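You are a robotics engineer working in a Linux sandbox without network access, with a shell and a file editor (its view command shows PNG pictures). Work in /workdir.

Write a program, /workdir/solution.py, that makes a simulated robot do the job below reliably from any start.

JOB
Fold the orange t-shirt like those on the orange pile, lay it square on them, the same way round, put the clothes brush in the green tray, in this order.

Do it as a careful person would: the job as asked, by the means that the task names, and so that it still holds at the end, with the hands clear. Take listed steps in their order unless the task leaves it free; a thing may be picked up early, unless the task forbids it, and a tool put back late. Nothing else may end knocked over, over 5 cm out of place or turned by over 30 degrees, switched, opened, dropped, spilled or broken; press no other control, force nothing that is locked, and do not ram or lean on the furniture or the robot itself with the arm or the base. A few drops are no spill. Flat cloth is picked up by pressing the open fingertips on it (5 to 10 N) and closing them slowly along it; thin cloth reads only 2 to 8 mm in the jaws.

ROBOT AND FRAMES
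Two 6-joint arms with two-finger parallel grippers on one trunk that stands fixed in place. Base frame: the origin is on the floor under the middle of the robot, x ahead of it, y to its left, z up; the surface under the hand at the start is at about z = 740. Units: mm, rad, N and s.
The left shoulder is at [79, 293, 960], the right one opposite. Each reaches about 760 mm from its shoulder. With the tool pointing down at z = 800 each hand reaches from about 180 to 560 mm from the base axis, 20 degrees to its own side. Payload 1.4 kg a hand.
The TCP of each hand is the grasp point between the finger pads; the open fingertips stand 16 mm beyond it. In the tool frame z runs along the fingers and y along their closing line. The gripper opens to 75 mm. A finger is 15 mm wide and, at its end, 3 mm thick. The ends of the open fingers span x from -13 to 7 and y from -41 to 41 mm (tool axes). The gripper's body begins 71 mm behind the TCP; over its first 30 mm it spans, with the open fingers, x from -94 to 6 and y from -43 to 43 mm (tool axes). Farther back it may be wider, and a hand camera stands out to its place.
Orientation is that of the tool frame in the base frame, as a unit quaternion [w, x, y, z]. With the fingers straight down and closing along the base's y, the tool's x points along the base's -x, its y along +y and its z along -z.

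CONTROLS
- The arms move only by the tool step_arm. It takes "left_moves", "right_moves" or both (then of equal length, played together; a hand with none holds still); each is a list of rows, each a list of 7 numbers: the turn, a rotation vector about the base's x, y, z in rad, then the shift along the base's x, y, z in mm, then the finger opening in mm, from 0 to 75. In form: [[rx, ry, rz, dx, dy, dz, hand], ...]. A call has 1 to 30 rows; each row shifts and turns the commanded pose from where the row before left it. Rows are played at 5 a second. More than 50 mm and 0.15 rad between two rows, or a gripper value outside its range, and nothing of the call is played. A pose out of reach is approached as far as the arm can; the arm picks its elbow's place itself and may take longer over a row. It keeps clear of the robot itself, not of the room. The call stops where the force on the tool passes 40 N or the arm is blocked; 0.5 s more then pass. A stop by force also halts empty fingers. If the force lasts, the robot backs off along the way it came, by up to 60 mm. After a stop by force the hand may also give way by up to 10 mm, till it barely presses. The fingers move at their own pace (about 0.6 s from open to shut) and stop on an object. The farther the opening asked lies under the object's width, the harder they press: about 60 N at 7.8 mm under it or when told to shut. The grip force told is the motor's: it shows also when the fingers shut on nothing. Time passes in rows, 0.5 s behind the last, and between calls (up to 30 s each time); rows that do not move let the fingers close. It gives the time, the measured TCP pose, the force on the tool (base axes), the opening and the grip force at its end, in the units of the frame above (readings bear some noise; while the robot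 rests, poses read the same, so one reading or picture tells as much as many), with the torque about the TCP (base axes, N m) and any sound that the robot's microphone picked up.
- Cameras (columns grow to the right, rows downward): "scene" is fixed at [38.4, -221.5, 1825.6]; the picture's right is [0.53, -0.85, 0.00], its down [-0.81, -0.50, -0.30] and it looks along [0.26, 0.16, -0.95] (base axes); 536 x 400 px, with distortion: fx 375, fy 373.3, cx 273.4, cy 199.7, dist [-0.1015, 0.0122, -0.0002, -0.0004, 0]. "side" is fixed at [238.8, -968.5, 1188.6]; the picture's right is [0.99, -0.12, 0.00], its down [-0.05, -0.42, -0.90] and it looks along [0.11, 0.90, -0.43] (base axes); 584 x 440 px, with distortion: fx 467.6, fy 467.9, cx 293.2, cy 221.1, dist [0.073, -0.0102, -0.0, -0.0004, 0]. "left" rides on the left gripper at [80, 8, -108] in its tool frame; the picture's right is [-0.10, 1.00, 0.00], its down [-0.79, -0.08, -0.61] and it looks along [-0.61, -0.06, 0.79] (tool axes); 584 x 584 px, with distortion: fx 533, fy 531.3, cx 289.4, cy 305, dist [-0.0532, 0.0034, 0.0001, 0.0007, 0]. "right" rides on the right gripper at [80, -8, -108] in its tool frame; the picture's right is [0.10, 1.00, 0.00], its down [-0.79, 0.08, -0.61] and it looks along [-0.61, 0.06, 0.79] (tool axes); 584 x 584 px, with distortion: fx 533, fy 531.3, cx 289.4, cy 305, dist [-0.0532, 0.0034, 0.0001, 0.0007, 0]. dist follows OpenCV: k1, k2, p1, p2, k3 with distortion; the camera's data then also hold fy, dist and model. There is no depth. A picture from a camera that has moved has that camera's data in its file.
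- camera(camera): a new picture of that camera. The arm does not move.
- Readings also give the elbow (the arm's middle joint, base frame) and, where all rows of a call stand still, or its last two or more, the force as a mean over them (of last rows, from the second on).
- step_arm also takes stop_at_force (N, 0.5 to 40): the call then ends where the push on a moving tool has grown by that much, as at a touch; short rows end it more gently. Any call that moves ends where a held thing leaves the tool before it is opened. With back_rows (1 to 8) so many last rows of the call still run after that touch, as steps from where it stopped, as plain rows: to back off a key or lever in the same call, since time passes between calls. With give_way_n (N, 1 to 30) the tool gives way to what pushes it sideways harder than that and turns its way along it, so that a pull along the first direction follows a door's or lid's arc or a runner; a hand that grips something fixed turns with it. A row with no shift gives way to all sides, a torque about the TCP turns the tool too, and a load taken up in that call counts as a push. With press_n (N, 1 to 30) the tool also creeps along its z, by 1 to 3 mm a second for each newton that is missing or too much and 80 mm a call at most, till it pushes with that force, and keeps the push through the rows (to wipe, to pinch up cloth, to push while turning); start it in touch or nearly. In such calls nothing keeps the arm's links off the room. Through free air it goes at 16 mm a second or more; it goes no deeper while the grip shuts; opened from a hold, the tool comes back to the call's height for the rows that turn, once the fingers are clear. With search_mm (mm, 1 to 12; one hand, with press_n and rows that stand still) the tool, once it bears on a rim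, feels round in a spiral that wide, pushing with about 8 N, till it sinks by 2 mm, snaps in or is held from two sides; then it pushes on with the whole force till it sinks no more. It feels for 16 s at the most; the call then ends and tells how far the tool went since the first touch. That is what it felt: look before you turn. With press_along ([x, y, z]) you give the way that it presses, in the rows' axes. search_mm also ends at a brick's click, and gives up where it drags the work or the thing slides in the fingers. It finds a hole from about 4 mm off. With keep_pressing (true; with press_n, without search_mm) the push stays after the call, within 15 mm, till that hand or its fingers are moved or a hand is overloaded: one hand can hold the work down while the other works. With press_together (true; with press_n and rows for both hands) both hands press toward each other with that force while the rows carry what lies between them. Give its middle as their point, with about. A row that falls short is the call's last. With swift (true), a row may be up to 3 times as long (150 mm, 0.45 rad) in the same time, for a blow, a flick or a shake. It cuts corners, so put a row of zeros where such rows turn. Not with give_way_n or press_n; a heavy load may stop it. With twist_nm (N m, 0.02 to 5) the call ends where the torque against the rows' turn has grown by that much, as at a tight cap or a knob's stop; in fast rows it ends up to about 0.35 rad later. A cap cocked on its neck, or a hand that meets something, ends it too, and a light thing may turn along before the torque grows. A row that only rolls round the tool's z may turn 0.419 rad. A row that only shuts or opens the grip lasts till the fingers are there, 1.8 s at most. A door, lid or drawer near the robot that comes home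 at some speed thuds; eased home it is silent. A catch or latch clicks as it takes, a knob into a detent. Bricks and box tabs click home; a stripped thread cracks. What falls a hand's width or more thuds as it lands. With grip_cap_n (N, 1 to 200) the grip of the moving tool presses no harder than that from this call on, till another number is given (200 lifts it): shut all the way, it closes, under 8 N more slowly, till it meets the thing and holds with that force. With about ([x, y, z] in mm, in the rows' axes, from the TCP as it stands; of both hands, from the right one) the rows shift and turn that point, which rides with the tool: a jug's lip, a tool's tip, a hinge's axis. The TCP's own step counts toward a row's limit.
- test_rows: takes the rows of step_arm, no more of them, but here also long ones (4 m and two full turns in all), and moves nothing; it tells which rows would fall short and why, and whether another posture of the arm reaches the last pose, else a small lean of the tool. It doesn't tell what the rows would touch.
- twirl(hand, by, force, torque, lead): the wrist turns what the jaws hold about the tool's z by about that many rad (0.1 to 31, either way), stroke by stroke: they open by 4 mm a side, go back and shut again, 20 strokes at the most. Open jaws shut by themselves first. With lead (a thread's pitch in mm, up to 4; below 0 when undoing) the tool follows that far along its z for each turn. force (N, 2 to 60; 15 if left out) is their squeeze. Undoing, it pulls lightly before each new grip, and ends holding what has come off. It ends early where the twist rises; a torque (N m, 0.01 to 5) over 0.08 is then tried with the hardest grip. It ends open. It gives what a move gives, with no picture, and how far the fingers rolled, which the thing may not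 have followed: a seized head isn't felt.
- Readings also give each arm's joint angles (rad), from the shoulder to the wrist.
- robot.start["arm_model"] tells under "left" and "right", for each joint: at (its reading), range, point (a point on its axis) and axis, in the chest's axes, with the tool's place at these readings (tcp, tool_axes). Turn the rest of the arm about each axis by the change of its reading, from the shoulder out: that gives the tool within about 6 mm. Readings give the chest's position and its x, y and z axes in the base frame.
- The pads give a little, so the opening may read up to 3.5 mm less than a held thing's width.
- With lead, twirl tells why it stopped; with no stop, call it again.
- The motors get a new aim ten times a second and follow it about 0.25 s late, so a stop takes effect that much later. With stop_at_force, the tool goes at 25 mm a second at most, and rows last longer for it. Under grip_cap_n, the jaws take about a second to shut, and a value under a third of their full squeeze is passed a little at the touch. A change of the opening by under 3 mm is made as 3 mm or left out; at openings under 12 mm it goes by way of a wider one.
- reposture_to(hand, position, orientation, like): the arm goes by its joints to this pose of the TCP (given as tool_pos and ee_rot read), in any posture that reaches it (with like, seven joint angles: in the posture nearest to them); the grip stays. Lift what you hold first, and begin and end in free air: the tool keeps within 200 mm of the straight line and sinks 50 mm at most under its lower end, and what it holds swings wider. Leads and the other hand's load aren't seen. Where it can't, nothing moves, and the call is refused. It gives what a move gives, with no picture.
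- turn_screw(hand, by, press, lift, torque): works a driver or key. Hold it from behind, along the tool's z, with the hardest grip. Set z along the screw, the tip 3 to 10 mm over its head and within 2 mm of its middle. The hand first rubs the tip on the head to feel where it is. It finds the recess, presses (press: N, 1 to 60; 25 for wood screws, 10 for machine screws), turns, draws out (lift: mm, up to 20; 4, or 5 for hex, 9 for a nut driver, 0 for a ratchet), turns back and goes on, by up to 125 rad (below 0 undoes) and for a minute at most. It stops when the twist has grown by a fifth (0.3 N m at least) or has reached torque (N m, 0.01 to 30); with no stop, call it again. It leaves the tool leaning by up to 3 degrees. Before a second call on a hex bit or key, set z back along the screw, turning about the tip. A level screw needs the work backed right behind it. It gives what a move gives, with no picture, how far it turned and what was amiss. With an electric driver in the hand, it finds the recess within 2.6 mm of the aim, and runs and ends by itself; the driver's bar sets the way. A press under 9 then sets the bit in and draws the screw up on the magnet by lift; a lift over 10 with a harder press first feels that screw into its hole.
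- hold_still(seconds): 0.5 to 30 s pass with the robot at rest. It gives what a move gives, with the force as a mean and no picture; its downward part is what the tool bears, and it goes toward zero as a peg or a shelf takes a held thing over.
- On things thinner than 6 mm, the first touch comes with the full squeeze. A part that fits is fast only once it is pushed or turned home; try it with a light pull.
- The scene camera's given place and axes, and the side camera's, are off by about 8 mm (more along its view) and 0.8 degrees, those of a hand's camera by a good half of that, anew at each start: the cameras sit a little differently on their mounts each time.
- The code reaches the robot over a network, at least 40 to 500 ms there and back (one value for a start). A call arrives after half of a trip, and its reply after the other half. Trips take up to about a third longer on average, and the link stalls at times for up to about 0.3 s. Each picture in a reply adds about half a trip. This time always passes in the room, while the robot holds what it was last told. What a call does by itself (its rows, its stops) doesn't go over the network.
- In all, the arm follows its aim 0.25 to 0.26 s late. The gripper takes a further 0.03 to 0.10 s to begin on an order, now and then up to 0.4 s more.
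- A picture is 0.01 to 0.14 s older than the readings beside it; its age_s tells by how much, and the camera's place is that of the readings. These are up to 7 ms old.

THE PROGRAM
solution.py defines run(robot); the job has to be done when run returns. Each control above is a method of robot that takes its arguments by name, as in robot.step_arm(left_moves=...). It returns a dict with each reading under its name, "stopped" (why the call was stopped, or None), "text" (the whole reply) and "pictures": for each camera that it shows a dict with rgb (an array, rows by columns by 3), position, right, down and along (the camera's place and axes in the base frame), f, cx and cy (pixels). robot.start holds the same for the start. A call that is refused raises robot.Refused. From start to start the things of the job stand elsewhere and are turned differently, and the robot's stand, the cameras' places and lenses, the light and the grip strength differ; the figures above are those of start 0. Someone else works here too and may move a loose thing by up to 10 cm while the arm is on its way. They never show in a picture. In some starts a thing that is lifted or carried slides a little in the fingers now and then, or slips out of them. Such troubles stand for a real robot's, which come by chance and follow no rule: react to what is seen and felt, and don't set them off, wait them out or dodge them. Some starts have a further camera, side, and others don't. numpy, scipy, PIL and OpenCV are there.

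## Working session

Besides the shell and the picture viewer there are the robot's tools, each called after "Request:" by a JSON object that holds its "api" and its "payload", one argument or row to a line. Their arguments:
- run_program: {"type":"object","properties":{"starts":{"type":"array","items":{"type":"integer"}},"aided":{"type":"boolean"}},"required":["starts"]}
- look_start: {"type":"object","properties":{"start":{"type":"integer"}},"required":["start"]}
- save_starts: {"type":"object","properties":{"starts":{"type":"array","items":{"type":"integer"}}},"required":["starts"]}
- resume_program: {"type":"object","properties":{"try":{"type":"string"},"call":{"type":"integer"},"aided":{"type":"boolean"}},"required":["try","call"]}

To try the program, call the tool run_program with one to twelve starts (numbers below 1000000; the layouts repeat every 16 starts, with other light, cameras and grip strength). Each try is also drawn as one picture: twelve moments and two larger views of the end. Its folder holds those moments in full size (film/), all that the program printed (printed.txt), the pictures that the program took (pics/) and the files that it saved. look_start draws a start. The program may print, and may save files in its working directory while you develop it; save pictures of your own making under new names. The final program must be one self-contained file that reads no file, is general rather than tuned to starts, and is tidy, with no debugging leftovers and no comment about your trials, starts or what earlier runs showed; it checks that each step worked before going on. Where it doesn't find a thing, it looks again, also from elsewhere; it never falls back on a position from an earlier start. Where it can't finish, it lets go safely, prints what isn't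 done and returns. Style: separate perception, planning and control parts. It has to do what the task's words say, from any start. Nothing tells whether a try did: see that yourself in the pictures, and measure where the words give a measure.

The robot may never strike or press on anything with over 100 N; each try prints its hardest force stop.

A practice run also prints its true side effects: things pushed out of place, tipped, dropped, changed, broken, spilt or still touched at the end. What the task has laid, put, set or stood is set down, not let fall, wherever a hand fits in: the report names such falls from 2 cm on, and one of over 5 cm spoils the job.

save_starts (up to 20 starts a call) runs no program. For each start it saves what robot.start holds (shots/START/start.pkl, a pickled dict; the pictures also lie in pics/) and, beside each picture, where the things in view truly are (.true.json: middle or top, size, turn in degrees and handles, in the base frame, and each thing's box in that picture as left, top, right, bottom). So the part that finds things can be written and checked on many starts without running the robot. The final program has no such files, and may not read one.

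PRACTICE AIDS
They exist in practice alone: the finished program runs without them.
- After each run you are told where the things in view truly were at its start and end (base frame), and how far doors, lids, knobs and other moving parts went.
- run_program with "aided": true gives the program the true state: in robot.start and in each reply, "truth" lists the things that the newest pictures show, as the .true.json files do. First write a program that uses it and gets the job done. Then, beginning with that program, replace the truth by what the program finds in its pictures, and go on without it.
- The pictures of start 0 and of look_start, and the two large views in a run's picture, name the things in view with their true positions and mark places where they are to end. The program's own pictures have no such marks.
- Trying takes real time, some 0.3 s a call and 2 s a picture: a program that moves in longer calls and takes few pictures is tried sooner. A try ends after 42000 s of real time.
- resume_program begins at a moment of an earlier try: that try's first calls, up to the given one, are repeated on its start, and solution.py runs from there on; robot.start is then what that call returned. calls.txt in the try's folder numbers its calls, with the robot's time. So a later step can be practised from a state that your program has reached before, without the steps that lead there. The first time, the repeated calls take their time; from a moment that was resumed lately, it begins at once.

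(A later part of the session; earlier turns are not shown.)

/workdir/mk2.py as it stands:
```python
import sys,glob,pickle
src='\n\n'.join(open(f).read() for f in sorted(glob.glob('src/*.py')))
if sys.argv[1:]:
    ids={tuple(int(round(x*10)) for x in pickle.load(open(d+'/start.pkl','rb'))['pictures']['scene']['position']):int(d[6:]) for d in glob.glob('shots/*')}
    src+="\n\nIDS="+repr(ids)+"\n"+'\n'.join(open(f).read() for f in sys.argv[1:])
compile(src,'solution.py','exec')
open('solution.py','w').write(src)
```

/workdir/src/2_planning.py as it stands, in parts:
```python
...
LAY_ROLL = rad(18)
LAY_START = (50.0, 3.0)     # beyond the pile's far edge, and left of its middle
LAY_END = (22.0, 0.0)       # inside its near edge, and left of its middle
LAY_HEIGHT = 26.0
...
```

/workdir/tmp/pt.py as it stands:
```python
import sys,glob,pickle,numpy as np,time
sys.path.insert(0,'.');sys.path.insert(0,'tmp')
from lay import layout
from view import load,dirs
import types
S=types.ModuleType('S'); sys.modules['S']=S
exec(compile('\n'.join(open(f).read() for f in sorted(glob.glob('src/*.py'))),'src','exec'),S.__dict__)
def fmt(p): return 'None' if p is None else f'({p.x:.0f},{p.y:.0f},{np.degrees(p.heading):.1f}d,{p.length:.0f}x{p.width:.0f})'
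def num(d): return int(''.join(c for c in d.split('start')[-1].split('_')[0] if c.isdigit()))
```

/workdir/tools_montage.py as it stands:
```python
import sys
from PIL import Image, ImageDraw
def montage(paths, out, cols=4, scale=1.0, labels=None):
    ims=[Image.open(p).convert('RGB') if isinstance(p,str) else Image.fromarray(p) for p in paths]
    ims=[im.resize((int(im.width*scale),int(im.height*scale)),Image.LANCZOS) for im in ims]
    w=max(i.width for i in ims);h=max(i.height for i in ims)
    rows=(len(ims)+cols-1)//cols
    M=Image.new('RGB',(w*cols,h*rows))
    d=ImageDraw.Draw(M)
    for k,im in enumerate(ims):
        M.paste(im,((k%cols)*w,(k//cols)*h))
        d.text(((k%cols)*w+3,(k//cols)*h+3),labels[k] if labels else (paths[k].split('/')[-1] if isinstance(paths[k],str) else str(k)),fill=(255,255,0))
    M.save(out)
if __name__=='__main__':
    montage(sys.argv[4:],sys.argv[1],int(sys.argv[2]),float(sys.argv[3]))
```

```bash
cd /workdir && cat src/4_job.py
```

```text
# ---------------------------------------------------------------------------- the job

SHUT = 0.7              # fingers that close farther than this are empty
WAD = 16.0              # fingers that stay wider than this have jammed
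# How far the collar (along, across) and the lower half may lie off at each lay; every new one loosens the flaps.
LAY_PLAYS = ((17.0, 16.0, 24.0), (20.0, 21.0, 28.0), (np.inf,) * 3)
MOST_AIM = np.array([20.0, 50.0, 30.0])
MOST_OVERHANG = 50.0    # as seen at a slant, which adds the height of the pile


class Job:
    def __init__(self, robot):
        self.rig = Rig(robot)
        self.arms = self.rig.arms
        self.scene = robot.start["pictures"]["scene"]
        self.middle_shift = np.zeros(3)     # corrections of the scene camera's place,
        self.pile_shift = np.zeros(3)       # as found at the shirt and at the pile
        self.flat = self.pile = None

    # ---- looking

    def views(self, patches, shift):
        """Views of some patches: by the scene camera with the arms out of its way, then by the hands."""
        for park in plan_parks(self.arms, np.array(self.scene["position"]), patches):
            if self.rig.off(park) > 20:
                self.rig.travel(park)
            self.scene = self.rig.picture("scene")
            yield View(self.scene, shift)
        for outward in (-45, -15, 15):
            self.rig.travel({side: rest_pose(self.arms, side, outward).shifted(UP * 100) for side in SIDES})
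            for side in SIDES:
                yield self.rig.hand_view(side)

    def find(self, name, finder, patches, shift):
        for view in self.views(patches, shift):
            found = finder(view)
            if found is not None:
                return found
        raise Trouble(f"the {name} is not to be seen")

    def disturbed(self, colour, *patches):
        """Whether something of a colour near some patches has left its place since the last look."""
        before, now = View(self.scene), View(self.rig.picture("scene"))
        return any(has_moved(before, now, around(patch, 130), colour) for patch in patches)

    def touch_print(self, side, garment, yaw, shift):
        """Rest the open fingers on a garment's print; gives that spot and the scene camera's correction there."""
        pose = self.arms[side].fit(Pose(find_print(View(self.scene, shift), garment), yaw, rad(5)), (0.3, 0.5, 3.0))
        self.rig.travel({side: pose.shifted(UP * 14)}, {side: OPEN})
        self.rig.press([side], 5)
        close, spot = self.rig.hand_view(side, find_mount=True), self.rig.pose(side).tip
        self.rig.rise([side])
        error = scene_error(View(self.scene, shift), close, spot, CLOTH if spot[2] < TABLE + 20 else spot[2] - 3)
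        return spot, shift if error is None else shift + error

    def find_garment(self, guess, align=square_up):
        def finder(view):
            points = garment_points(view, guess, self.pile)
            return None if points is None else align(points, guess)

        return self.find("shirt", finder, [around(guess, 40), self.pile], self.middle_shift)

    def find_pile(self, garment):
        def finder(view):
            pile = find_pile(view, self.pile)
            whole = pile and pile.length > 0.43 * self.flat.length and pile.width > 0.5 * self.flat.width
            return pile if whole else None

        return self.find("pile", finder, [around(garment, 40), around(self.pile, 20)], self.pile_shift)

    def survey(self):
        """Find the shirt and the pile; a touch tells the pile's height and the scene camera's error."""
        found = [FIRST_LOOK]
        for _ in range(2):
            found = self.find("shirt with its pile", find_garments, found, self.middle_shift)
        self.flat, self.pile = found[0], replace(found[1], z=TABLE + 40)
        pile = self.find_pile(self.flat)
        spot, self.pile_shift = self.touch_print("right", pile, pile.heading, self.pile_shift)
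        self.middle_shift = self.pile_shift
        self.flat = self.flat.shifted(self.middle_shift)
        self.pile = replace(pile, z=spot[2] - 3).shifted(self.pile_shift)

    def match_hands(self, shirt):
        """Let both hands touch the shirt's print, and bring their readings and the scene camera together."""
        shifts = {}
        for side, wish in fold_pinches(shirt, SIDE_FOLDS[0].line, shirt.width).items():
            _, shifts[side] = self.touch_print(side, shirt, wish.yaw, self.middle_shift)
            self.rig.travel({side: rest_pose(self.arms, side)})
        shift = sum(shifts.values()) / 2
        for side in SIDES:
            self.rig.correct(side, shift - shifts[side])
        self.pile_shift = self.pile_shift + self.rig.bias["right"]
        shirt, self.middle_shift = shirt.shifted(shift - self.middle_shift), shift
        return shirt

    # ---- the shirt

    def approach(self, garment, stage_for, openings, align=square_up):
        """Bring the hands over a garment, anew if it or the pile is moved meanwhile; gives where it lies."""
        for attempt in range(3):
            if attempt:
                self.pile = self.find_pile(garment)
                garment = self.find_garment(garment, align)
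            self.rig.travel(shifted(stage_for(garment), UP * 30), openings)
            if not self.disturbed(Plan.orange, garment, self.pile):
                break
        return garment

    def slide(self, garment, goal, holds_on, openings, align=square_up):
        """Slide a garment over the table till it lies near enough at goal."""
        for _ in range(3):
            garment = self.approach(garment, lambda it: plan_slide(self.arms, it, goal, holds_on(it))[0], openings)
            self.rig.slide(plan_slide(self.arms, garment, goal, holds_on(garment)), 4)
            garment = self.find_garment(goal, align)
            turn, shift = wrap(garment.heading - goal.heading), garment.centre - goal.centre
            if abs(turn) < rad(12) and np.linalg.norm(shift) < 45:
                return garment
        raise Trouble("the shirt does not slide into place")

    def take(self, garment, stage_for, pinch, align=square_up):
        """Pinch all layers of a garment with both hands and lift them a little; gives where it lay and the pinches."""
        openings = dict.fromkeys(SIDES, pinch.opening)
        garment = self.approach(garment, lambda it: self.rig.levelled(stage_for(it)), openings, align)
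        stage, pinches, empty = stage_for(garment), {}, SIDES
        for attempt, thickness in enumerate(pinch.thicknesses):
            poses = {side: pose for side, pose in self.rig.levelled(stage).items() if side in empty}
            self.rig.pinch(poses, pinch.force + attempt, pinch.creep)
            for side, pose in poses.items():
                pinches[side] = pose.shifted(UP * (self.rig.pose(side).tip[2] - pose.tip[2]))
            empty = [side for side in empty if not thickness <= self.rig.width(side) < WAD]
            wider = min(OPEN, pinch.opening + 7.0 * (attempt + 1))
            if empty:
                self.rig.smooth_out(empty, wider)
            else:
                self.rig.unload(SIDES)
                empty = [side for side in SIDES if self.rig.width(side) < max(SHUT, thickness - 1.5)]
                if not empty:
                    return garment, pinches
                self.rig.grip(dict.fromkeys(empty, wider), 4)
            for side in empty:
                stage[side] = stage[side].shifted(-0.04 * garment.local(stage[side].tip)[0] * garment.along)
        raise Trouble("the fingers get no hold of the shirt")

    def haul(self, stages, speed, pause=0):
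        """Move the cloth that both hands hold, going on once after a stop if they still hold it."""
        for _ in range(2):
            stopped = self.rig.follow(stages, speed, pause)
            if min(map(self.rig.width, SIDES)) < SHUT:
                raise Trouble("the shirt has slipped out of the fingers")
            if not stopped:
                return
            stages = stages[np.argmin([self.rig.off(stage) for stage in stages]):]

    def fold_under(self, shirt, fold, align):
        """Fold one side of the shirt under; gives where the flat shirt would lie, and what is left of it."""
        line, sign = partial(fold_pinches, line=fold.line, width=self.flat.width), np.sign(fold.line["left"])
        shirt, pinches = self.take(shirt, line, SHIRT_PINCH, align)
        lift, lay = plan_side_fold(self.arms, pinches, sign * shirt.across, fold)
        self.haul(lift, 30.0, 2)
        self.haul(lay, 16.0)
        self.rig.grip(dict.fromkeys(SIDES, 30.0))
        self.rig.rise(SIDES)
        shirt = shirt.moved(across=sign * fold.overrun)
        folded = self.find_garment(shirt)
        if folded.width > fold.most_left * self.flat.width or folded.length < 0.8 * self.flat.length:
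            raise Trouble("a side of the shirt is not folded under")
        return shirt, folded

    def fold_sides(self, shirt):
        """Fold the near and the far side under; gives the strip."""
        shirt, _ = self.fold_under(shirt, SIDE_FOLDS[0], square_up)
        shirt = self.find_garment(shirt, align_to_side)
        fold = follow_print(SIDE_FOLDS[1], shirt, find_print(View(self.scene, self.middle_shift), shirt))
        return self.fold_under(shirt, fold, align_to_side)[1]

    def lay_on_pile(self, strip):
        """Lift the strip by its middle line and lay it on the pile, anew till the collars lie on each other."""
        self.pile = self.find_pile(strip)
        strip, _ = self.take(strip, strip_pinches, STRIP_PINCH, align_to_waist)
        bare, aim, lay = View(self.scene, self.pile_shift), first_aim(self.arms, self.pile), None
        self.haul(plan_hang(self.arms, strip, self.pile), 25.0)
        span = min(self.rig.span(), TAUT_SPAN)
        for play in LAY_PLAYS:
            back = lay and [shifted(stage, UP * 25) for stage in reversed(lay)]
            carry, lay, leave = plan_lay(self.arms, strip, self.pile, span, aim)
            self.haul(back + carry[-1:] if back else carry, 23.0, 3)
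            self.haul(lay, 14.0)
            errors = lay_errors(bare, View(self.rig.picture("scene"), self.pile_shift), self.pile)
            if (abs(errors) <= play).all():
                break
            aim = np.clip(aim - errors, -MOST_AIM, MOST_AIM)
        self.rig.grip(dict.fromkeys(SIDES, 30.0))
        self.rig.move(leave, 20.0)
        if self.find("pile", partial(overhang, pile=self.pile), [self.pile], self.pile_shift) > MOST_OVERHANG:
            raise Trouble("the shirt does not lie square on the pile")

    def stack_shirt(self):
        self.survey()
        goal = crosswise_place(self.arms, self.flat)
        shirt = self.slide(self.flat, goal, shirt_holds, dict.fromkeys(SIDES, 0.0))
        strip = self.fold_sides(self.match_hands(shirt))
        goal = lengthwise_place(self.arms, strip, self.pile, self.flat.corners()[:, 0].min())
        self.lay_on_pile(self.slide(strip, goal, strip_holds, {"left": OPEN, "right": 0.0}, align_to_waist))

    # ---- the brush

    def table(self, level):
        """The region round the shirt's first place in which the other things lie."""
        return replace(WORKSPACE, y=self.flat.y - 50, width=1360.0, z=level)

    def find_brush(self, expected):
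        """The brush's back; it lies higher if the brush has fallen on the pile."""
        def finder(view):
            brush = find_brush(view, self.table(TABLE + BRUSH_HEIGHT))
            if brush is not None and self.pile.holds(brush.centre):
                return find_brush(view, around(brush, 130, z=self.pile.z + PACKET + BRUSH_HEIGHT))
            return brush

        return self.find("brush", finder, [expected], self.middle_shift)

    def find_tray(self, *patches):
        tray = self.find("tray", partial(find_tray, region=self.table(TRAY_RIM)), patches, self.pile_shift)
        return replace(tray, z=TRAY_FLOOR)

    def take_brush(self, side, brush, place):
        """Take the brush across its middle; gives the pose that sets it down at place, or None."""
        def transfer():
            return plan_transfer(self.arms[side], replace(brush, z=brush.z - BRUSH_HEIGHT), place)

        for _ in range(3):
            pick, _ = transfer()
            self.rig.travel({side: pick.shifted(UP * 65 - 55 * direction(pick.yaw))}, {side: OPEN})
            brush, before = find_brush(self.rig.hand_view(side), around(brush, 130)), brush
            if brush is None:
                return None
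            along, across = brush.local(before.centre)
            if abs(along) < 38 and abs(across) < 18:
                brush = brush.moved(along=0.7 * along)      # the slanting hand camera tells distance poorly
                break
        pick, drop = transfer()
        self.rig.move([{side: pick.shifted(UP * 35)}])
        if not self.rig.follow([{side: pick}], 8.0, stop_at_force=18):
            self.rig.grip({side: 0.0}, 4, grip_cap_n=35)
        if 20 < self.rig.width(side) < 55:
            return drop
        self.rig.grip({side: OPEN})
        self.rig.rise([side])
        return None

    def carry_brush(self, side, brush, place, in_tray):
        """Take the brush, carry it to place and set it down, unless it slips out on the way."""
        drop = self.take_brush(side, brush, place)
        if drop is None:
            return
        held = self.rig.width(side)
        for attempt in range(3):
            if attempt:
                place, before = self.find_tray(around(place, 100)), place
                drop = self.arms[side].fit(moved_with(drop, before, place), LEVEL_JAWS)
            self.rig.follow(plan_route(self.arms, self.rig.stage([side]), {side: drop.shifted(UP * 40)}), 30.0)
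            if not (in_tray and self.rig.width(side) > held / 2 and self.disturbed(Plan.greenish, place)):
                break
        if self.rig.width(side) > held / 2:
            if in_tray:
                drop = drop.shifted(place.across * tray_offset(self.rig.hand_view(side), place))
            self.rig.follow([{side: drop.shifted(UP * height)} for height in (35, 5)], 8.0, stop_at_force=18)
            self.rig.press([side], 3)
            self.rig.grip({side: held + 14})
        self.rig.rise([side])

    def stow_brush(self):
        """The left hand brings the brush into the right hand's reach, and that puts it in the tray."""
        near_edge = self.flat.corners()[:, 0].min()
        relay = Patch(max(near_edge + 70, 330), max(0.0, self.pile.y + 220), 0.0, 120.0, 40.0, TABLE)
        expected = Patch(self.flat.x - 100, self.flat.y + 330, 0.0, 300.0, 250.0)
        for _ in range(10):
            brush = self.find_brush(expected)
            if brush.y > relay.y + 60:
                self.carry_brush("left", brush, relay, in_tray=False)
                expected = relay
                continue
            tray = self.find_tray(expected, self.pile.moved(across=-170))
            if tray.holds(brush.corners(), 6).all():
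                return
            self.carry_brush("right", brush, tray, in_tray=True)
            expected = tray
        raise Trouble("the brush does not get into the tray")

    def let_go(self):
        """Set down what the hands hold, open them and draw them back."""
        holding = [side for side in SIDES if self.rig.opening[side] == 0 and self.rig.width(side) > SHUT]
        with contextlib.suppress(Trouble, self.rig.robot.Refused):
            if holding:
                self.rig.lower(holding)
        with contextlib.suppress(Trouble, self.rig.robot.Refused):
            self.rig.grip(dict.fromkeys(SIDES, OPEN))
            self.rig.travel({side: rest_pose(self.arms, side) for side in SIDES})


def run(robot):
    job = Job(robot)
    steps = {"folding the shirt onto the pile": job.stack_shirt, "putting the brush in the tray": job.stow_brush}
    try:
        for name in list(steps):
            steps[name]()
            del steps[name]
    except Exception as trouble:      # whatever it is, the hands must let go safely
        print(f"Not done: {'; '.join(steps)} ({trouble}).")
        job.let_go()
```

```bash
cd /workdir && sed -i 's/^LAY_START = (50.0, 3.0)  /LAY_START = (52.0, 5.0)  /; s/^LAY_END = (22.0, 0.0)  /LAY_END = (25.0, 2.0)  /' src/2_planning.py && grep -n "^LAY_" src/2_planning.py && python3 mk2.py && awk 'length>120{print FILENAME": "FNR}' solution.py; grep -n "truth\|IDS\|open(" solution.py; cp solution.py tmp/solution_036.py; python3 -m pyflakes solution.py 2>&1 | head
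```

```text
22:LAY_ROLL = rad(18)
23:LAY_START = (52.0, 5.0)     # beyond the pile's far edge, and left of its middle
24:LAY_END = (25.0, 2.0)       # inside its near edge, and left of its middle
25:LAY_HEIGHT = 26.0
python3.13: No module named pyflakes
```

Request:
{"api": "run_program", "payload": {
  "starts": [288,289,290,291,292,293,294,295,296,297,298,299]
}}

```text
start 288: the program ran to its end; ended at 288 s after 116 calls; force stops 0; side effects: none; picture: runs/036_start288/film.png
truly, at the start (base frame, mm): orange shop t-shirt middle [462.0, 35.0, 742.0], its own corners (two of the hem, then the upper outer ends) [[672.0, -109.0, 742.0], [662.0, 192.0, 743.0], [353.0, 261.0, 743.0], [369.0, -199.0, 743.0]], the middle of its top edge [282.0, 29.0, 742.0], 100% lying open; clothes brush middle [363.0, 385.0, 755.0], turned -51.0 degrees; green tray top [405.0, -495.0, 744.0], turned -90.0 degrees; folded orange t-shirt middle [377.0, -326.0, 770.0], turned -76.0 degrees; folded orange t-shirt middle [384.0, -327.0, 750.0], turned -78.0 degrees; green tray middle [405.0, -495.0, 750.0], turned -90.0 degrees
truly, at the end (base frame, mm): orange shop t-shirt middle [364.0, -328.0, 795.0], its own corners (two of the hem, then the upper outer ends) [[427.0, -298.0, 794.0], [474.0, -368.0, 789.0], [392.0, -295.0, 798.0], [425.0, -345.0, 800.0]], the middle of its top edge [455.0, -308.0, 782.0], 28% lying open; clothes brush middle [402.0, -495.0, 759.0], turned -92.0 degrees; green tray top [405.0, -495.0, 744.0], turned -90.0 degrees; folded orange t-shirt middle [377.0, -326.0, 770.0], turned -76.0 degrees; folded orange t-shirt middle [384.0, -327.0, 750.0], turned -78.0 degrees; green tray middle [405.0, -495.0, 750.0],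 turned -90.0 degrees

start 289: the program ran to its end; ended at 313 s after 113 calls; force stops 0; side effects: none; picture: runs/036_start289/film.png
truly, at the start (base frame, mm): orange shop t-shirt middle [512.0, 85.0, 742.0], its own corners (two of the hem, then the upper outer ends) [[722.0, -59.0, 742.0], [712.0, 242.0, 743.0], [403.0, 311.0, 743.0], [419.0, -149.0, 743.0]], the middle of its top edge [332.0, 79.0, 742.0], 100% lying open; clothes brush middle [454.0, 418.0, 755.0], turned 132.0 degrees; green tray top [455.0, -445.0, 744.0], turned -90.0 degrees; folded orange t-shirt middle [416.0, -271.0, 770.0], turned -83.0 degrees; folded orange t-shirt middle [424.0, -273.0, 750.0], turned -86.0 degrees; green tray middle [455.0, -445.0, 750.0], turned -90.0 degrees
truly, at the end (base frame, mm): orange shop t-shirt middle [419.0, -278.0, 795.0], its own corners (two of the hem, then the upper outer ends) [[501.0, -235.0, 789.0], [506.0, -307.0, 787.0], [466.0, -232.0, 790.0], [475.0, -310.0, 802.0]], the middle of its top edge [513.0, -270.0, 784.0], 26% lying open; clothes brush middle [451.0, -446.0, 759.0], turned 89.0 degrees; green tray top [455.0, -445.0, 744.0], turned -90.0 degrees; green tray middle [455.0, -445.0, 750.0], turned -90.0 degrees; folded orange t-shirt middle [416.0, -271.0, 770.0], turned -83.0 degrees; folded orange t-shirt middle [424.0, -273.0, 750.0], turned -86.0 degrees; crushed cardboard box middle [284.0, -900.0, 870.0], turned 0.0 degrees

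start 290: the program ran to its end; ended at 272 s after 108 calls; force stops 0; side effects: none; picture: runs/036_start290/film.png
truly, at the start (base frame, mm): orange shop t-shirt middle [462.0, 85.0, 742.0], its own corners (two of the hem, then the upper outer ends) [[672.0, -59.0, 742.0], [662.0, 242.0, 743.0], [353.0, 311.0, 743.0], [369.0, -149.0, 743.0]], the middle of its top edge [282.0, 79.0, 742.0], 100% lying open; clothes brush middle [437.0, 406.0, 755.0], turned -51.0 degrees; green tray top [405.0, -445.0, 744.0], turned -90.0 degrees; folded orange t-shirt middle [399.0, -264.0, 770.0], turned -84.0 degrees; folded orange t-shirt middle [406.0, -268.0, 750.0], turned -87.0 degrees; green tray middle [405.0, -445.0, 750.0], turned -90.0 degrees
truly, at the end (base frame, mm): orange shop t-shirt middle [396.0, -261.0, 794.0], its own corners (two of the hem, then the upper outer ends) [[470.0, -194.0, 787.0], [486.0, -279.0, 786.0], [431.0, -233.0, 795.0], [455.0, -294.0, 799.0]], the middle of its top edge [489.0, -247.0, 783.0], 26% lying open; clothes brush middle [401.0, -444.0, 759.0], turned -90.0 degrees; green tray top [405.0, -445.0, 744.0], turned -90.0 degrees; green tray middle [405.0, -445.0, 750.0], turned -90.0 degrees; folded orange t-shirt middle [399.0, -264.0, 770.0], turned -84.0 degrees; folded orange t-shirt middle [406.0, -268.0, 750.0], turned -87.0 degrees

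start 291: the program ran to its end; ended at 325 s after 134 calls; force stops 0; side effects: none; picture: runs/036_start291/film.png
truly, at the start (base frame, mm): orange shop t-shirt middle [562.0, 185.0, 742.0], its own corners (two of the hem, then the upper outer ends) [[772.0, 41.0, 742.0], [762.0, 342.0, 743.0], [453.0, 411.0, 743.0], [469.0, -49.0, 743.0]], the middle of its top edge [382.0, 179.0, 742.0], 100% lying open; clothes brush middle [480.0, 567.0, 755.0], turned -38.0 degrees; green tray top [505.0, -345.0, 744.0], turned -90.0 degrees; folded orange t-shirt middle [496.0, -166.0, 770.0], turned -86.0 degrees; folded orange t-shirt middle [503.0, -171.0, 750.0], turned -88.0 degrees; green tray middle [505.0, -345.0, 750.0], turned -90.0 degrees
truly, at the end (base frame, mm): orange shop t-shirt middle [481.0, -166.0, 796.0], its own corners (two of the hem, then the upper outer ends) [[538.0, -143.0, 793.0], [595.0, -209.0, 789.0], [526.0, -139.0, 791.0], [532.0, -219.0, 793.0]], the middle of its top edge [577.0, -154.0, 785.0], 27% lying open; clothes brush middle [497.0, -342.0, 759.0], turned -85.0 degrees; green tray top [505.0, -345.0, 744.0], turned -90.0 degrees; green tray middle [505.0, -345.0, 750.0], turned -90.0 degrees; folded orange t-shirt middle [496.0, -166.0, 770.0], turned -86.0 degrees; folded orange t-shirt middle [503.0, -171.0, 750.0], turned -88.0 degrees

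start 292: the program ran to its end; ended at 279 s after 115 calls; force stops 0; side effects: none; picture: runs/036_start292/film.png
truly, at the start (base frame, mm): orange shop t-shirt middle [562.0, -15.0, 742.0], its own corners (two of the hem, then the upper outer ends) [[772.0, -159.0, 742.0], [762.0, 142.0, 743.0], [453.0, 211.0, 743.0], [469.0, -249.0, 743.0]], the middle of its top edge [382.0, -21.0, 742.0], 100% lying open; clothes brush middle [419.0, 388.0, 755.0], turned -3.0 degrees; green tray top [505.0, -545.0, 744.0], turned -90.0 degrees; folded orange t-shirt middle [478.0, -362.0, 770.0], turned -85.0 degrees; folded orange t-shirt middle [485.0, -367.0, 750.0], turned -88.0 degrees
truly, at the end (base frame, mm): orange shop t-shirt middle [481.0, -358.0, 795.0], its own corners (two of the hem, then the upper outer ends) [[564.0, -316.0, 786.0], [567.0, -369.0, 788.0], [518.0, -305.0, 797.0], [540.0, -391.0, 805.0]], the middle of its top edge [574.0, -359.0, 785.0], 26% lying open; clothes brush middle [501.0, -543.0, 759.0], turned -92.0 degrees; green tray top [505.0, -545.0, 744.0], turned -90.0 degrees; folded orange t-shirt middle [478.0, -362.0, 770.0], turned -85.0 degrees; folded orange t-shirt middle [485.0, -367.0, 750.0], turned -88.0 degrees; green tray middle [505.0, -545.0, 750.0], turned -90.0 degrees

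start 293: the program ran to its end; ended at 298 s after 118 calls; force stops 0; side effects: none; picture: runs/036_start293/film.png
truly, at the start (base frame, mm): orange shop t-shirt middle [462.0, 35.0, 742.0], its own corners (two of the hem, then the upper outer ends) [[672.0, -109.0, 742.0], [662.0, 192.0, 743.0], [353.0, 261.0, 743.0], [369.0, -199.0, 743.0]], the middle of its top edge [282.0, 29.0, 742.0], 100% lying open; clothes brush middle [415.0, 429.0, 755.0], turned -62.0 degrees; green tray top [405.0, -495.0, 744.0], turned -90.0 degrees; folded orange t-shirt middle [384.0, -318.0, 770.0], turned -87.0 degrees; folded orange t-shirt middle [391.0, -324.0, 750.0], turned -90.0 degrees
truly, at the end (base frame, mm): orange shop t-shirt middle [374.0, -323.0, 795.0], its own corners (two of the hem, then the upper outer ends) [[443.0, -293.0, 789.0], [468.0, -385.0, 786.0], [421.0, -318.0, 790.0], [423.0, -350.0, 800.0]], the middle of its top edge [469.0, -310.0, 782.0], 28% lying open; clothes brush middle [406.0, -495.0, 759.0], turned -91.0 degrees; green tray top [405.0, -495.0, 744.0], turned -90.0 degrees; folded orange t-shirt middle [384.0, -318.0, 770.0], turned -87.0 degrees; folded orange t-shirt middle [391.0, -324.0, 750.0], turned -90.0 degrees; green tray middle [405.0, -495.0, 750.0], turned -90.0 degrees

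start 294: the program ran to its end; ended at 298 s after 119 calls; force stops 0; side effects: none; picture: runs/036_start294/film.png
truly, at the start (base frame, mm): orange shop t-shirt middle [562.0, 85.0, 742.0], its own corners (two of the hem, then the upper outer ends) [[772.0, -59.0, 742.0], [762.0, 242.0, 743.0], [453.0, 311.0, 743.0], [469.0, -149.0, 743.0]], the middle of its top edge [382.0, 79.0, 742.0], 100% lying open; clothes brush middle [483.0, 399.0, 755.0], turned 127.0 degrees; green tray top [505.0, -445.0, 744.0], turned -90.0 degrees; folded orange t-shirt middle [495.0, -268.0, 770.0], turned -98.0 degrees; folded orange t-shirt middle [498.0, -275.0, 750.0], turned -100.0 degrees
truly, at the end (base frame, mm): orange shop t-shirt middle [482.0, -260.0, 796.0], its own corners (two of the hem, then the upper outer ends) [[569.0, -233.0, 784.0], [559.0, -282.0, 791.0], [517.0, -251.0, 798.0], [514.0, -321.0, 793.0]], the middle of its top edge [578.0, -270.0, 783.0], 27% lying open; clothes brush middle [509.0, -444.0, 759.0], turned 95.0 degrees; green tray top [505.0, -445.0, 744.0], turned -90.0 degrees; folded orange t-shirt middle [494.0, -268.0, 770.0], turned -98.0 degrees; folded orange t-shirt middle [498.0, -275.0, 750.0], turned -100.0 degrees; green tray middle [505.0, -445.0, 750.0], turned -90.0 degrees

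start 295: the program ran to its end; ended at 299 s after 118 calls; force stops 0; side effects: none; picture: runs/036_start295/film.png
truly, at the start (base frame, mm): orange shop t-shirt middle [462.0, 185.0, 742.0], its own corners (two of the hem, then the upper outer ends) [[672.0, 41.0, 742.0], [662.0, 342.0, 743.0], [353.0, 411.0, 743.0], [369.0, -49.0, 743.0]], the middle of its top edge [282.0, 179.0, 742.0], 100% lying open; clothes brush middle [413.0, 521.0, 755.0], turned 136.0 degrees; green tray top [405.0, -345.0, 744.0], turned -90.0 degrees; folded orange t-shirt middle [382.0, -177.0, 770.0], turned -83.0 degrees; folded orange t-shirt middle [389.0, -180.0, 750.0], turned -85.0 degrees; green tray middle [405.0, -345.0, 750.0], turned -90.0 degrees
truly, at the end (base frame, mm): orange shop t-shirt middle [368.0, -177.0, 795.0], its own corners (two of the hem, then the upper outer ends) [[424.0, -120.0, 787.0], [474.0, -207.0, 786.0], [407.0, -129.0, 790.0], [425.0, -200.0, 794.0]], the middle of its top edge [468.0, -171.0, 783.0], 28% lying open; clothes brush middle [400.0, -345.0, 759.0], turned 89.0 degrees; green tray top [405.0, -345.0, 744.0], turned -90.0 degrees; green tray middle [405.0, -345.0, 750.0], turned -90.0 degrees; folded orange t-shirt middle [382.0, -177.0, 770.0], turned -83.0 degrees; folded orange t-shirt middle [389.0, -180.0, 750.0], turned -85.0 degrees; crushed cardboard box middle [234.0, -800.0, 870.0], turned 0.0 degrees

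start 296: the program ran to its end; ended at 277 s after 114 calls; force stops 0; side effects: none; picture: runs/036_start296/film.png
truly, at the start (base frame, mm): orange shop t-shirt middle [412.0, 35.0, 742.0], its own corners (two of the hem, then the upper outer ends) [[622.0, -109.0, 742.0], [612.0, 192.0, 743.0], [303.0, 261.0, 743.0], [319.0, -199.0, 743.0]], the middle of its top edge [232.0, 29.0, 742.0], 100% lying open; clothes brush middle [251.0, 339.0, 755.0], turned 148.0 degrees; green tray top [355.0, -495.0, 744.0], turned -90.0 degrees; folded orange t-shirt middle [333.0, -319.0, 770.0], turned -93.0 degrees; folded orange t-shirt middle [338.0, -326.0, 750.0], turned -96.0 degrees; green tray middle [355.0, -495.0, 750.0], turned -90.0 degrees
truly, at the end (base frame, mm): orange shop t-shirt middle [332.0, -314.0, 795.0], its own corners (two of the hem, then the upper outer ends) [[405.0, -305.0, 792.0], [422.0, -347.0, 786.0], [380.0, -310.0, 793.0], [379.0, -360.0, 798.0]], the middle of its top edge [425.0, -309.0, 786.0], 25% lying open; clothes brush middle [357.0, -494.0, 759.0], turned 92.0 degrees; green tray top [355.0, -495.0, 744.0], turned -90.0 degrees; folded orange t-shirt middle [333.0, -319.0, 770.0], turned -93.0 degrees; folded orange t-shirt middle [338.0, -326.0, 750.0], turned -96.0 degrees; green tray middle [355.0, -495.0, 750.0], turned -90.0 degrees

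start 297: the program ran to its end; ended at 266 s after 112 calls; force stops 0; side effects: none; picture: runs/036_start297/film.png
truly, at the start (base frame, mm): orange shop t-shirt middle [562.0, 135.0, 742.0], its own corners (two of the hem, then the upper outer ends) [[772.0, -9.0, 742.0], [762.0, 292.0, 743.0], [453.0, 361.0, 743.0], [469.0, -99.0, 743.0]], the middle of its top edge [382.0, 129.0, 742.0], 100% lying open; clothes brush middle [456.0, 459.0, 755.0], turned 80.0 degrees; green tray top [505.0, -395.0, 744.0], turned -90.0 degrees; folded orange t-shirt middle [454.0, -214.0, 770.0], turned -87.0 degrees; folded orange t-shirt middle [461.0, -221.0, 750.0], turned -89.0 degrees; green tray middle [505.0, -395.0, 750.0], turned -90.0 degrees
truly, at the end (base frame, mm): orange shop t-shirt middle [447.0, -214.0, 795.0], its own corners (two of the hem, then the upper outer ends) [[528.0, -150.0, 786.0], [531.0, -229.0, 787.0], [484.0, -197.0, 786.0], [489.0, -263.0, 802.0]], the middle of its top edge [546.0, -207.0, 782.0], 27% lying open; clothes brush middle [504.0, -394.0, 759.0], turned 94.0 degrees; green tray top [505.0, -395.0, 744.0], turned -90.0 degrees; folded orange t-shirt middle [454.0, -215.0, 770.0], turned -87.0 degrees; folded orange t-shirt middle [461.0, -221.0, 750.0], turned -89.0 degrees; green tray middle [505.0, -395.0, 750.0], turned -90.0 degrees

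start 298: the program ran to its end; ended at 266 s after 116 calls; force stops 0; side effects: none; picture: runs/036_start298/film.png
truly, at the start (base frame, mm): orange shop t-shirt middle [512.0, 35.0, 742.0], its own corners (two of the hem, then the upper outer ends) [[722.0, -109.0, 742.0], [712.0, 192.0, 743.0], [403.0, 261.0, 743.0], [419.0, -199.0, 743.0]], the middle of its top edge [332.0, 29.0, 742.0], 100% lying open; clothes brush middle [400.0, 377.0, 755.0], turned 156.0 degrees; green tray top [455.0, -495.0, 744.0], turned -90.0 degrees; folded orange t-shirt middle [433.0, -318.0, 770.0], turned -94.0 degrees; folded orange t-shirt middle [438.0, -325.0, 750.0], turned -97.0 degrees
truly, at the end (base frame, mm): orange shop t-shirt middle [423.0, -315.0, 797.0], its own corners (two of the hem, then the upper outer ends) [[488.0, -303.0, 792.0], [511.0, -339.0, 785.0], [468.0, -307.0, 792.0], [472.0, -353.0, 805.0]], the middle of its top edge [517.0, -331.0, 783.0], 26% lying open; clothes brush middle [445.0, -492.0, 759.0], turned 89.0 degrees; green tray top [455.0, -495.0, 744.0], turned -90.0 degrees; folded orange t-shirt middle [433.0, -318.0, 770.0], turned -94.0 degrees; green tray middle [455.0, -495.0, 750.0], turned -90.0 degrees; folded orange t-shirt middle [438.0, -325.0, 750.0], turned -97.0 degrees

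start 299: the program ran to its end; ended at 296 s after 117 calls; force stops 0; side effects: none; picture: runs/036_start299/film.png
truly, at the start (base frame, mm): orange shop t-shirt middle [512.0, 135.0, 742.0], its own corners (two of the hem, then the upper outer ends) [[722.0, -9.0, 742.0], [712.0, 292.0, 743.0], [403.0, 361.0, 743.0], [419.0, -99.0, 743.0]], the middle of its top edge [332.0, 129.0, 742.0], 100% lying open; clothes brush middle [484.0, 485.0, 755.0], turned 75.0 degrees; green tray top [455.0, -395.0, 744.0], turned -90.0 degrees; folded orange t-shirt middle [404.0, -218.0, 770.0], turned -89.0 degrees; folded orange t-shirt middle [411.0, -224.0, 750.0], turned -92.0 degrees; green tray middle [455.0, -395.0, 750.0], turned -90.0 degrees
truly, at the end (base frame, mm): orange shop t-shirt middle [404.0, -216.0, 794.0], its own corners (two of the hem, then the upper outer ends) [[488.0, -154.0, 787.0], [493.0, -280.0, 785.0], [451.0, -165.0, 791.0], [442.0, -273.0, 799.0]], the middle of its top edge [501.0, -219.0, 782.0], 27% lying open; clothes brush middle [459.0, -395.0, 759.0], turned 90.0 degrees; green tray top [455.0, -395.0, 744.0], turned -90.0 degrees; folded orange t-shirt middle [404.0, -218.0, 770.0], turned -89.0 degrees; folded orange t-shirt middle [411.0, -224.0, 750.0], turned -92.0 degrees; green tray middle [455.0, -395.0, 750.0], turned -90.0 degrees
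```

```bash
cd /workdir && cmp solution.py tmp/solution_036.py && python3 tmp/fin.py 036 | sed 's/pile .*|//'; cat runs/036_start2*/printed.txt | head; cat tmp/fin.py
```

```text
288 L0  edges far,near,left,right [ -3. -10.   6. -12.] size 7,18 turn 0 132
289 L1  edges far,near,left,right [ 16.   5.  -2. -12.] size 11,10 turn -4 131
290 L2  edges far,near,left,right [ 7. -0. 10.  1.] size 7,9 turn 3 122
291 L3  edges far,near,left,right [  1. -17.  10.  -8.] size 18,18 turn -9 148
292 L4  edges far,near,left,right [14.  2.  3.  1.] size 12,2 turn 2 128
293 L5  edges far,near,left,right [  4. -14.   4. -17.] size 18,21 turn -0 129
294 L6  edges far,near,left,right [-1. -9.  3.  4.] size 8,-1 turn 1 134
295 L7  edges far,near,left,right [  2. -18.  11.   4.] size 20,7 turn 1 134
296 L8  edges far,near,left,right [ 9.  6. 10.  1.] size 3,9 turn 2 100
297 L9  edges far,near,left,right [ 4. -3.  8.  0.] size 7,8 turn 9 125
298 L10  edges far,near,left,right [0. 1. 1. 2.] size -1,-1 turn -0 131
299 L11  edges far,near,left,right [11.  4.  4. -9.] size 7,13 turn -2 131
"""fin.py RUN: packet on the pile (least hidden late scene picture), in the true pile's frame; edges relative to the pile's"""
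import sys,os,glob
sys.path.insert(0,'tmp')
from pt import *
import cv2
from scipy import ndimage
from tools_montage import montage
H=150; N=300
def plan(f,patch,shift=0.0): return S.Plan(S.View(load(f),shift),S.replace(patch,length=2*H,width=2*H),1.0)
def blob(p):
    b=p.blobs(ndimage.binary_opening(p.orange(),iterations=2)&(p.red>0.0),8000)
    b=[x for x in b if x[H,H]]
    return b[0] if b else None
def img(p): return (np.clip(np.dstack([p.red,p.green,p.blue])[::-1,::-1],0,1.1)*225).astype(np.uint8).copy()
ims=[];lab=[]
for d in dirs(sys.argv[1]):
    n=num(d)
    if sys.argv[2:] and str(n) not in sys.argv[2].split(','): continue
    pl=layout(n%16)['folded orange t-shirt']; pile=S.Patch(*pl['centre'][:2],np.radians(pl['yaw']+90),199,180,781.0)
    fs=sorted(glob.glob(d+'/pics/*scene.png'))
    flat=[S.garment_points(S.View(load(f)),S.Patch(*layout(n%16)['orange shop t-shirt']['centre'][:2],0,300,300),S.around(pile,30)) is not None for f in fs]
    early=[f for f,x in zip(fs,flat) if x][1:8]; late=fs[max(i for i,x in enumerate(flat) if x)+1:][-7:]
    def area(f,z):
        b=blob(plan(f,S.replace(pile,z=z))); return 0 if b is None or b.sum()>48000 else b.sum()
    fb=max(early,key=lambda f:area(f,781.0)); fc=max(late,key=lambda f:area(f,800.0))
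    off=pile.at(-22,0)-S.find_print(S.View(load(fb)),pile); off[2]=0
    p0=plan(fb,pile,off); p1=plan(fc,S.replace(pile,z=797.0),off); out=[]
    for p in (p0,p1):
        o=blob(p); lit=o&(p.red>0.72*np.median(p.red[o])); lit=ndimage.binary_fill_holes(ndimage.binary_closing(ndimage.binary_opening(lit,iterations=2),iterations=5))
        q=pile.local(p.points[lit]); lo,hi=np.percentile(q,[0.2,99.8],axis=0); out.append(np.r_[hi[0],lo[0],hi[1],lo[1]])
    box=S.square_up(p1.points[lit],S.replace(pile,z=797.0))
    e=out[1]-out[0]
    print(n,f'L{n%16}',f'pile {out[0].round()} packet {out[1].round()} | edges far,near,left,right {e.round()} size {(e[0]-e[1]):.0f},{(e[2]-e[3]):.0f} turn {np.degrees(box.heading-pile.heading):.0f}',fc[-13:-10])
    im=img(p1); cv2.rectangle(im,(H-90,H-100),(H+90,H+100),(0,0,255),1); ims.append(im); lab.append(str(n))
    sd=sorted(glob.glob(d+'/pics/*side.png'))
montage(ims,'tmp/a.png',6,1,lab)
```

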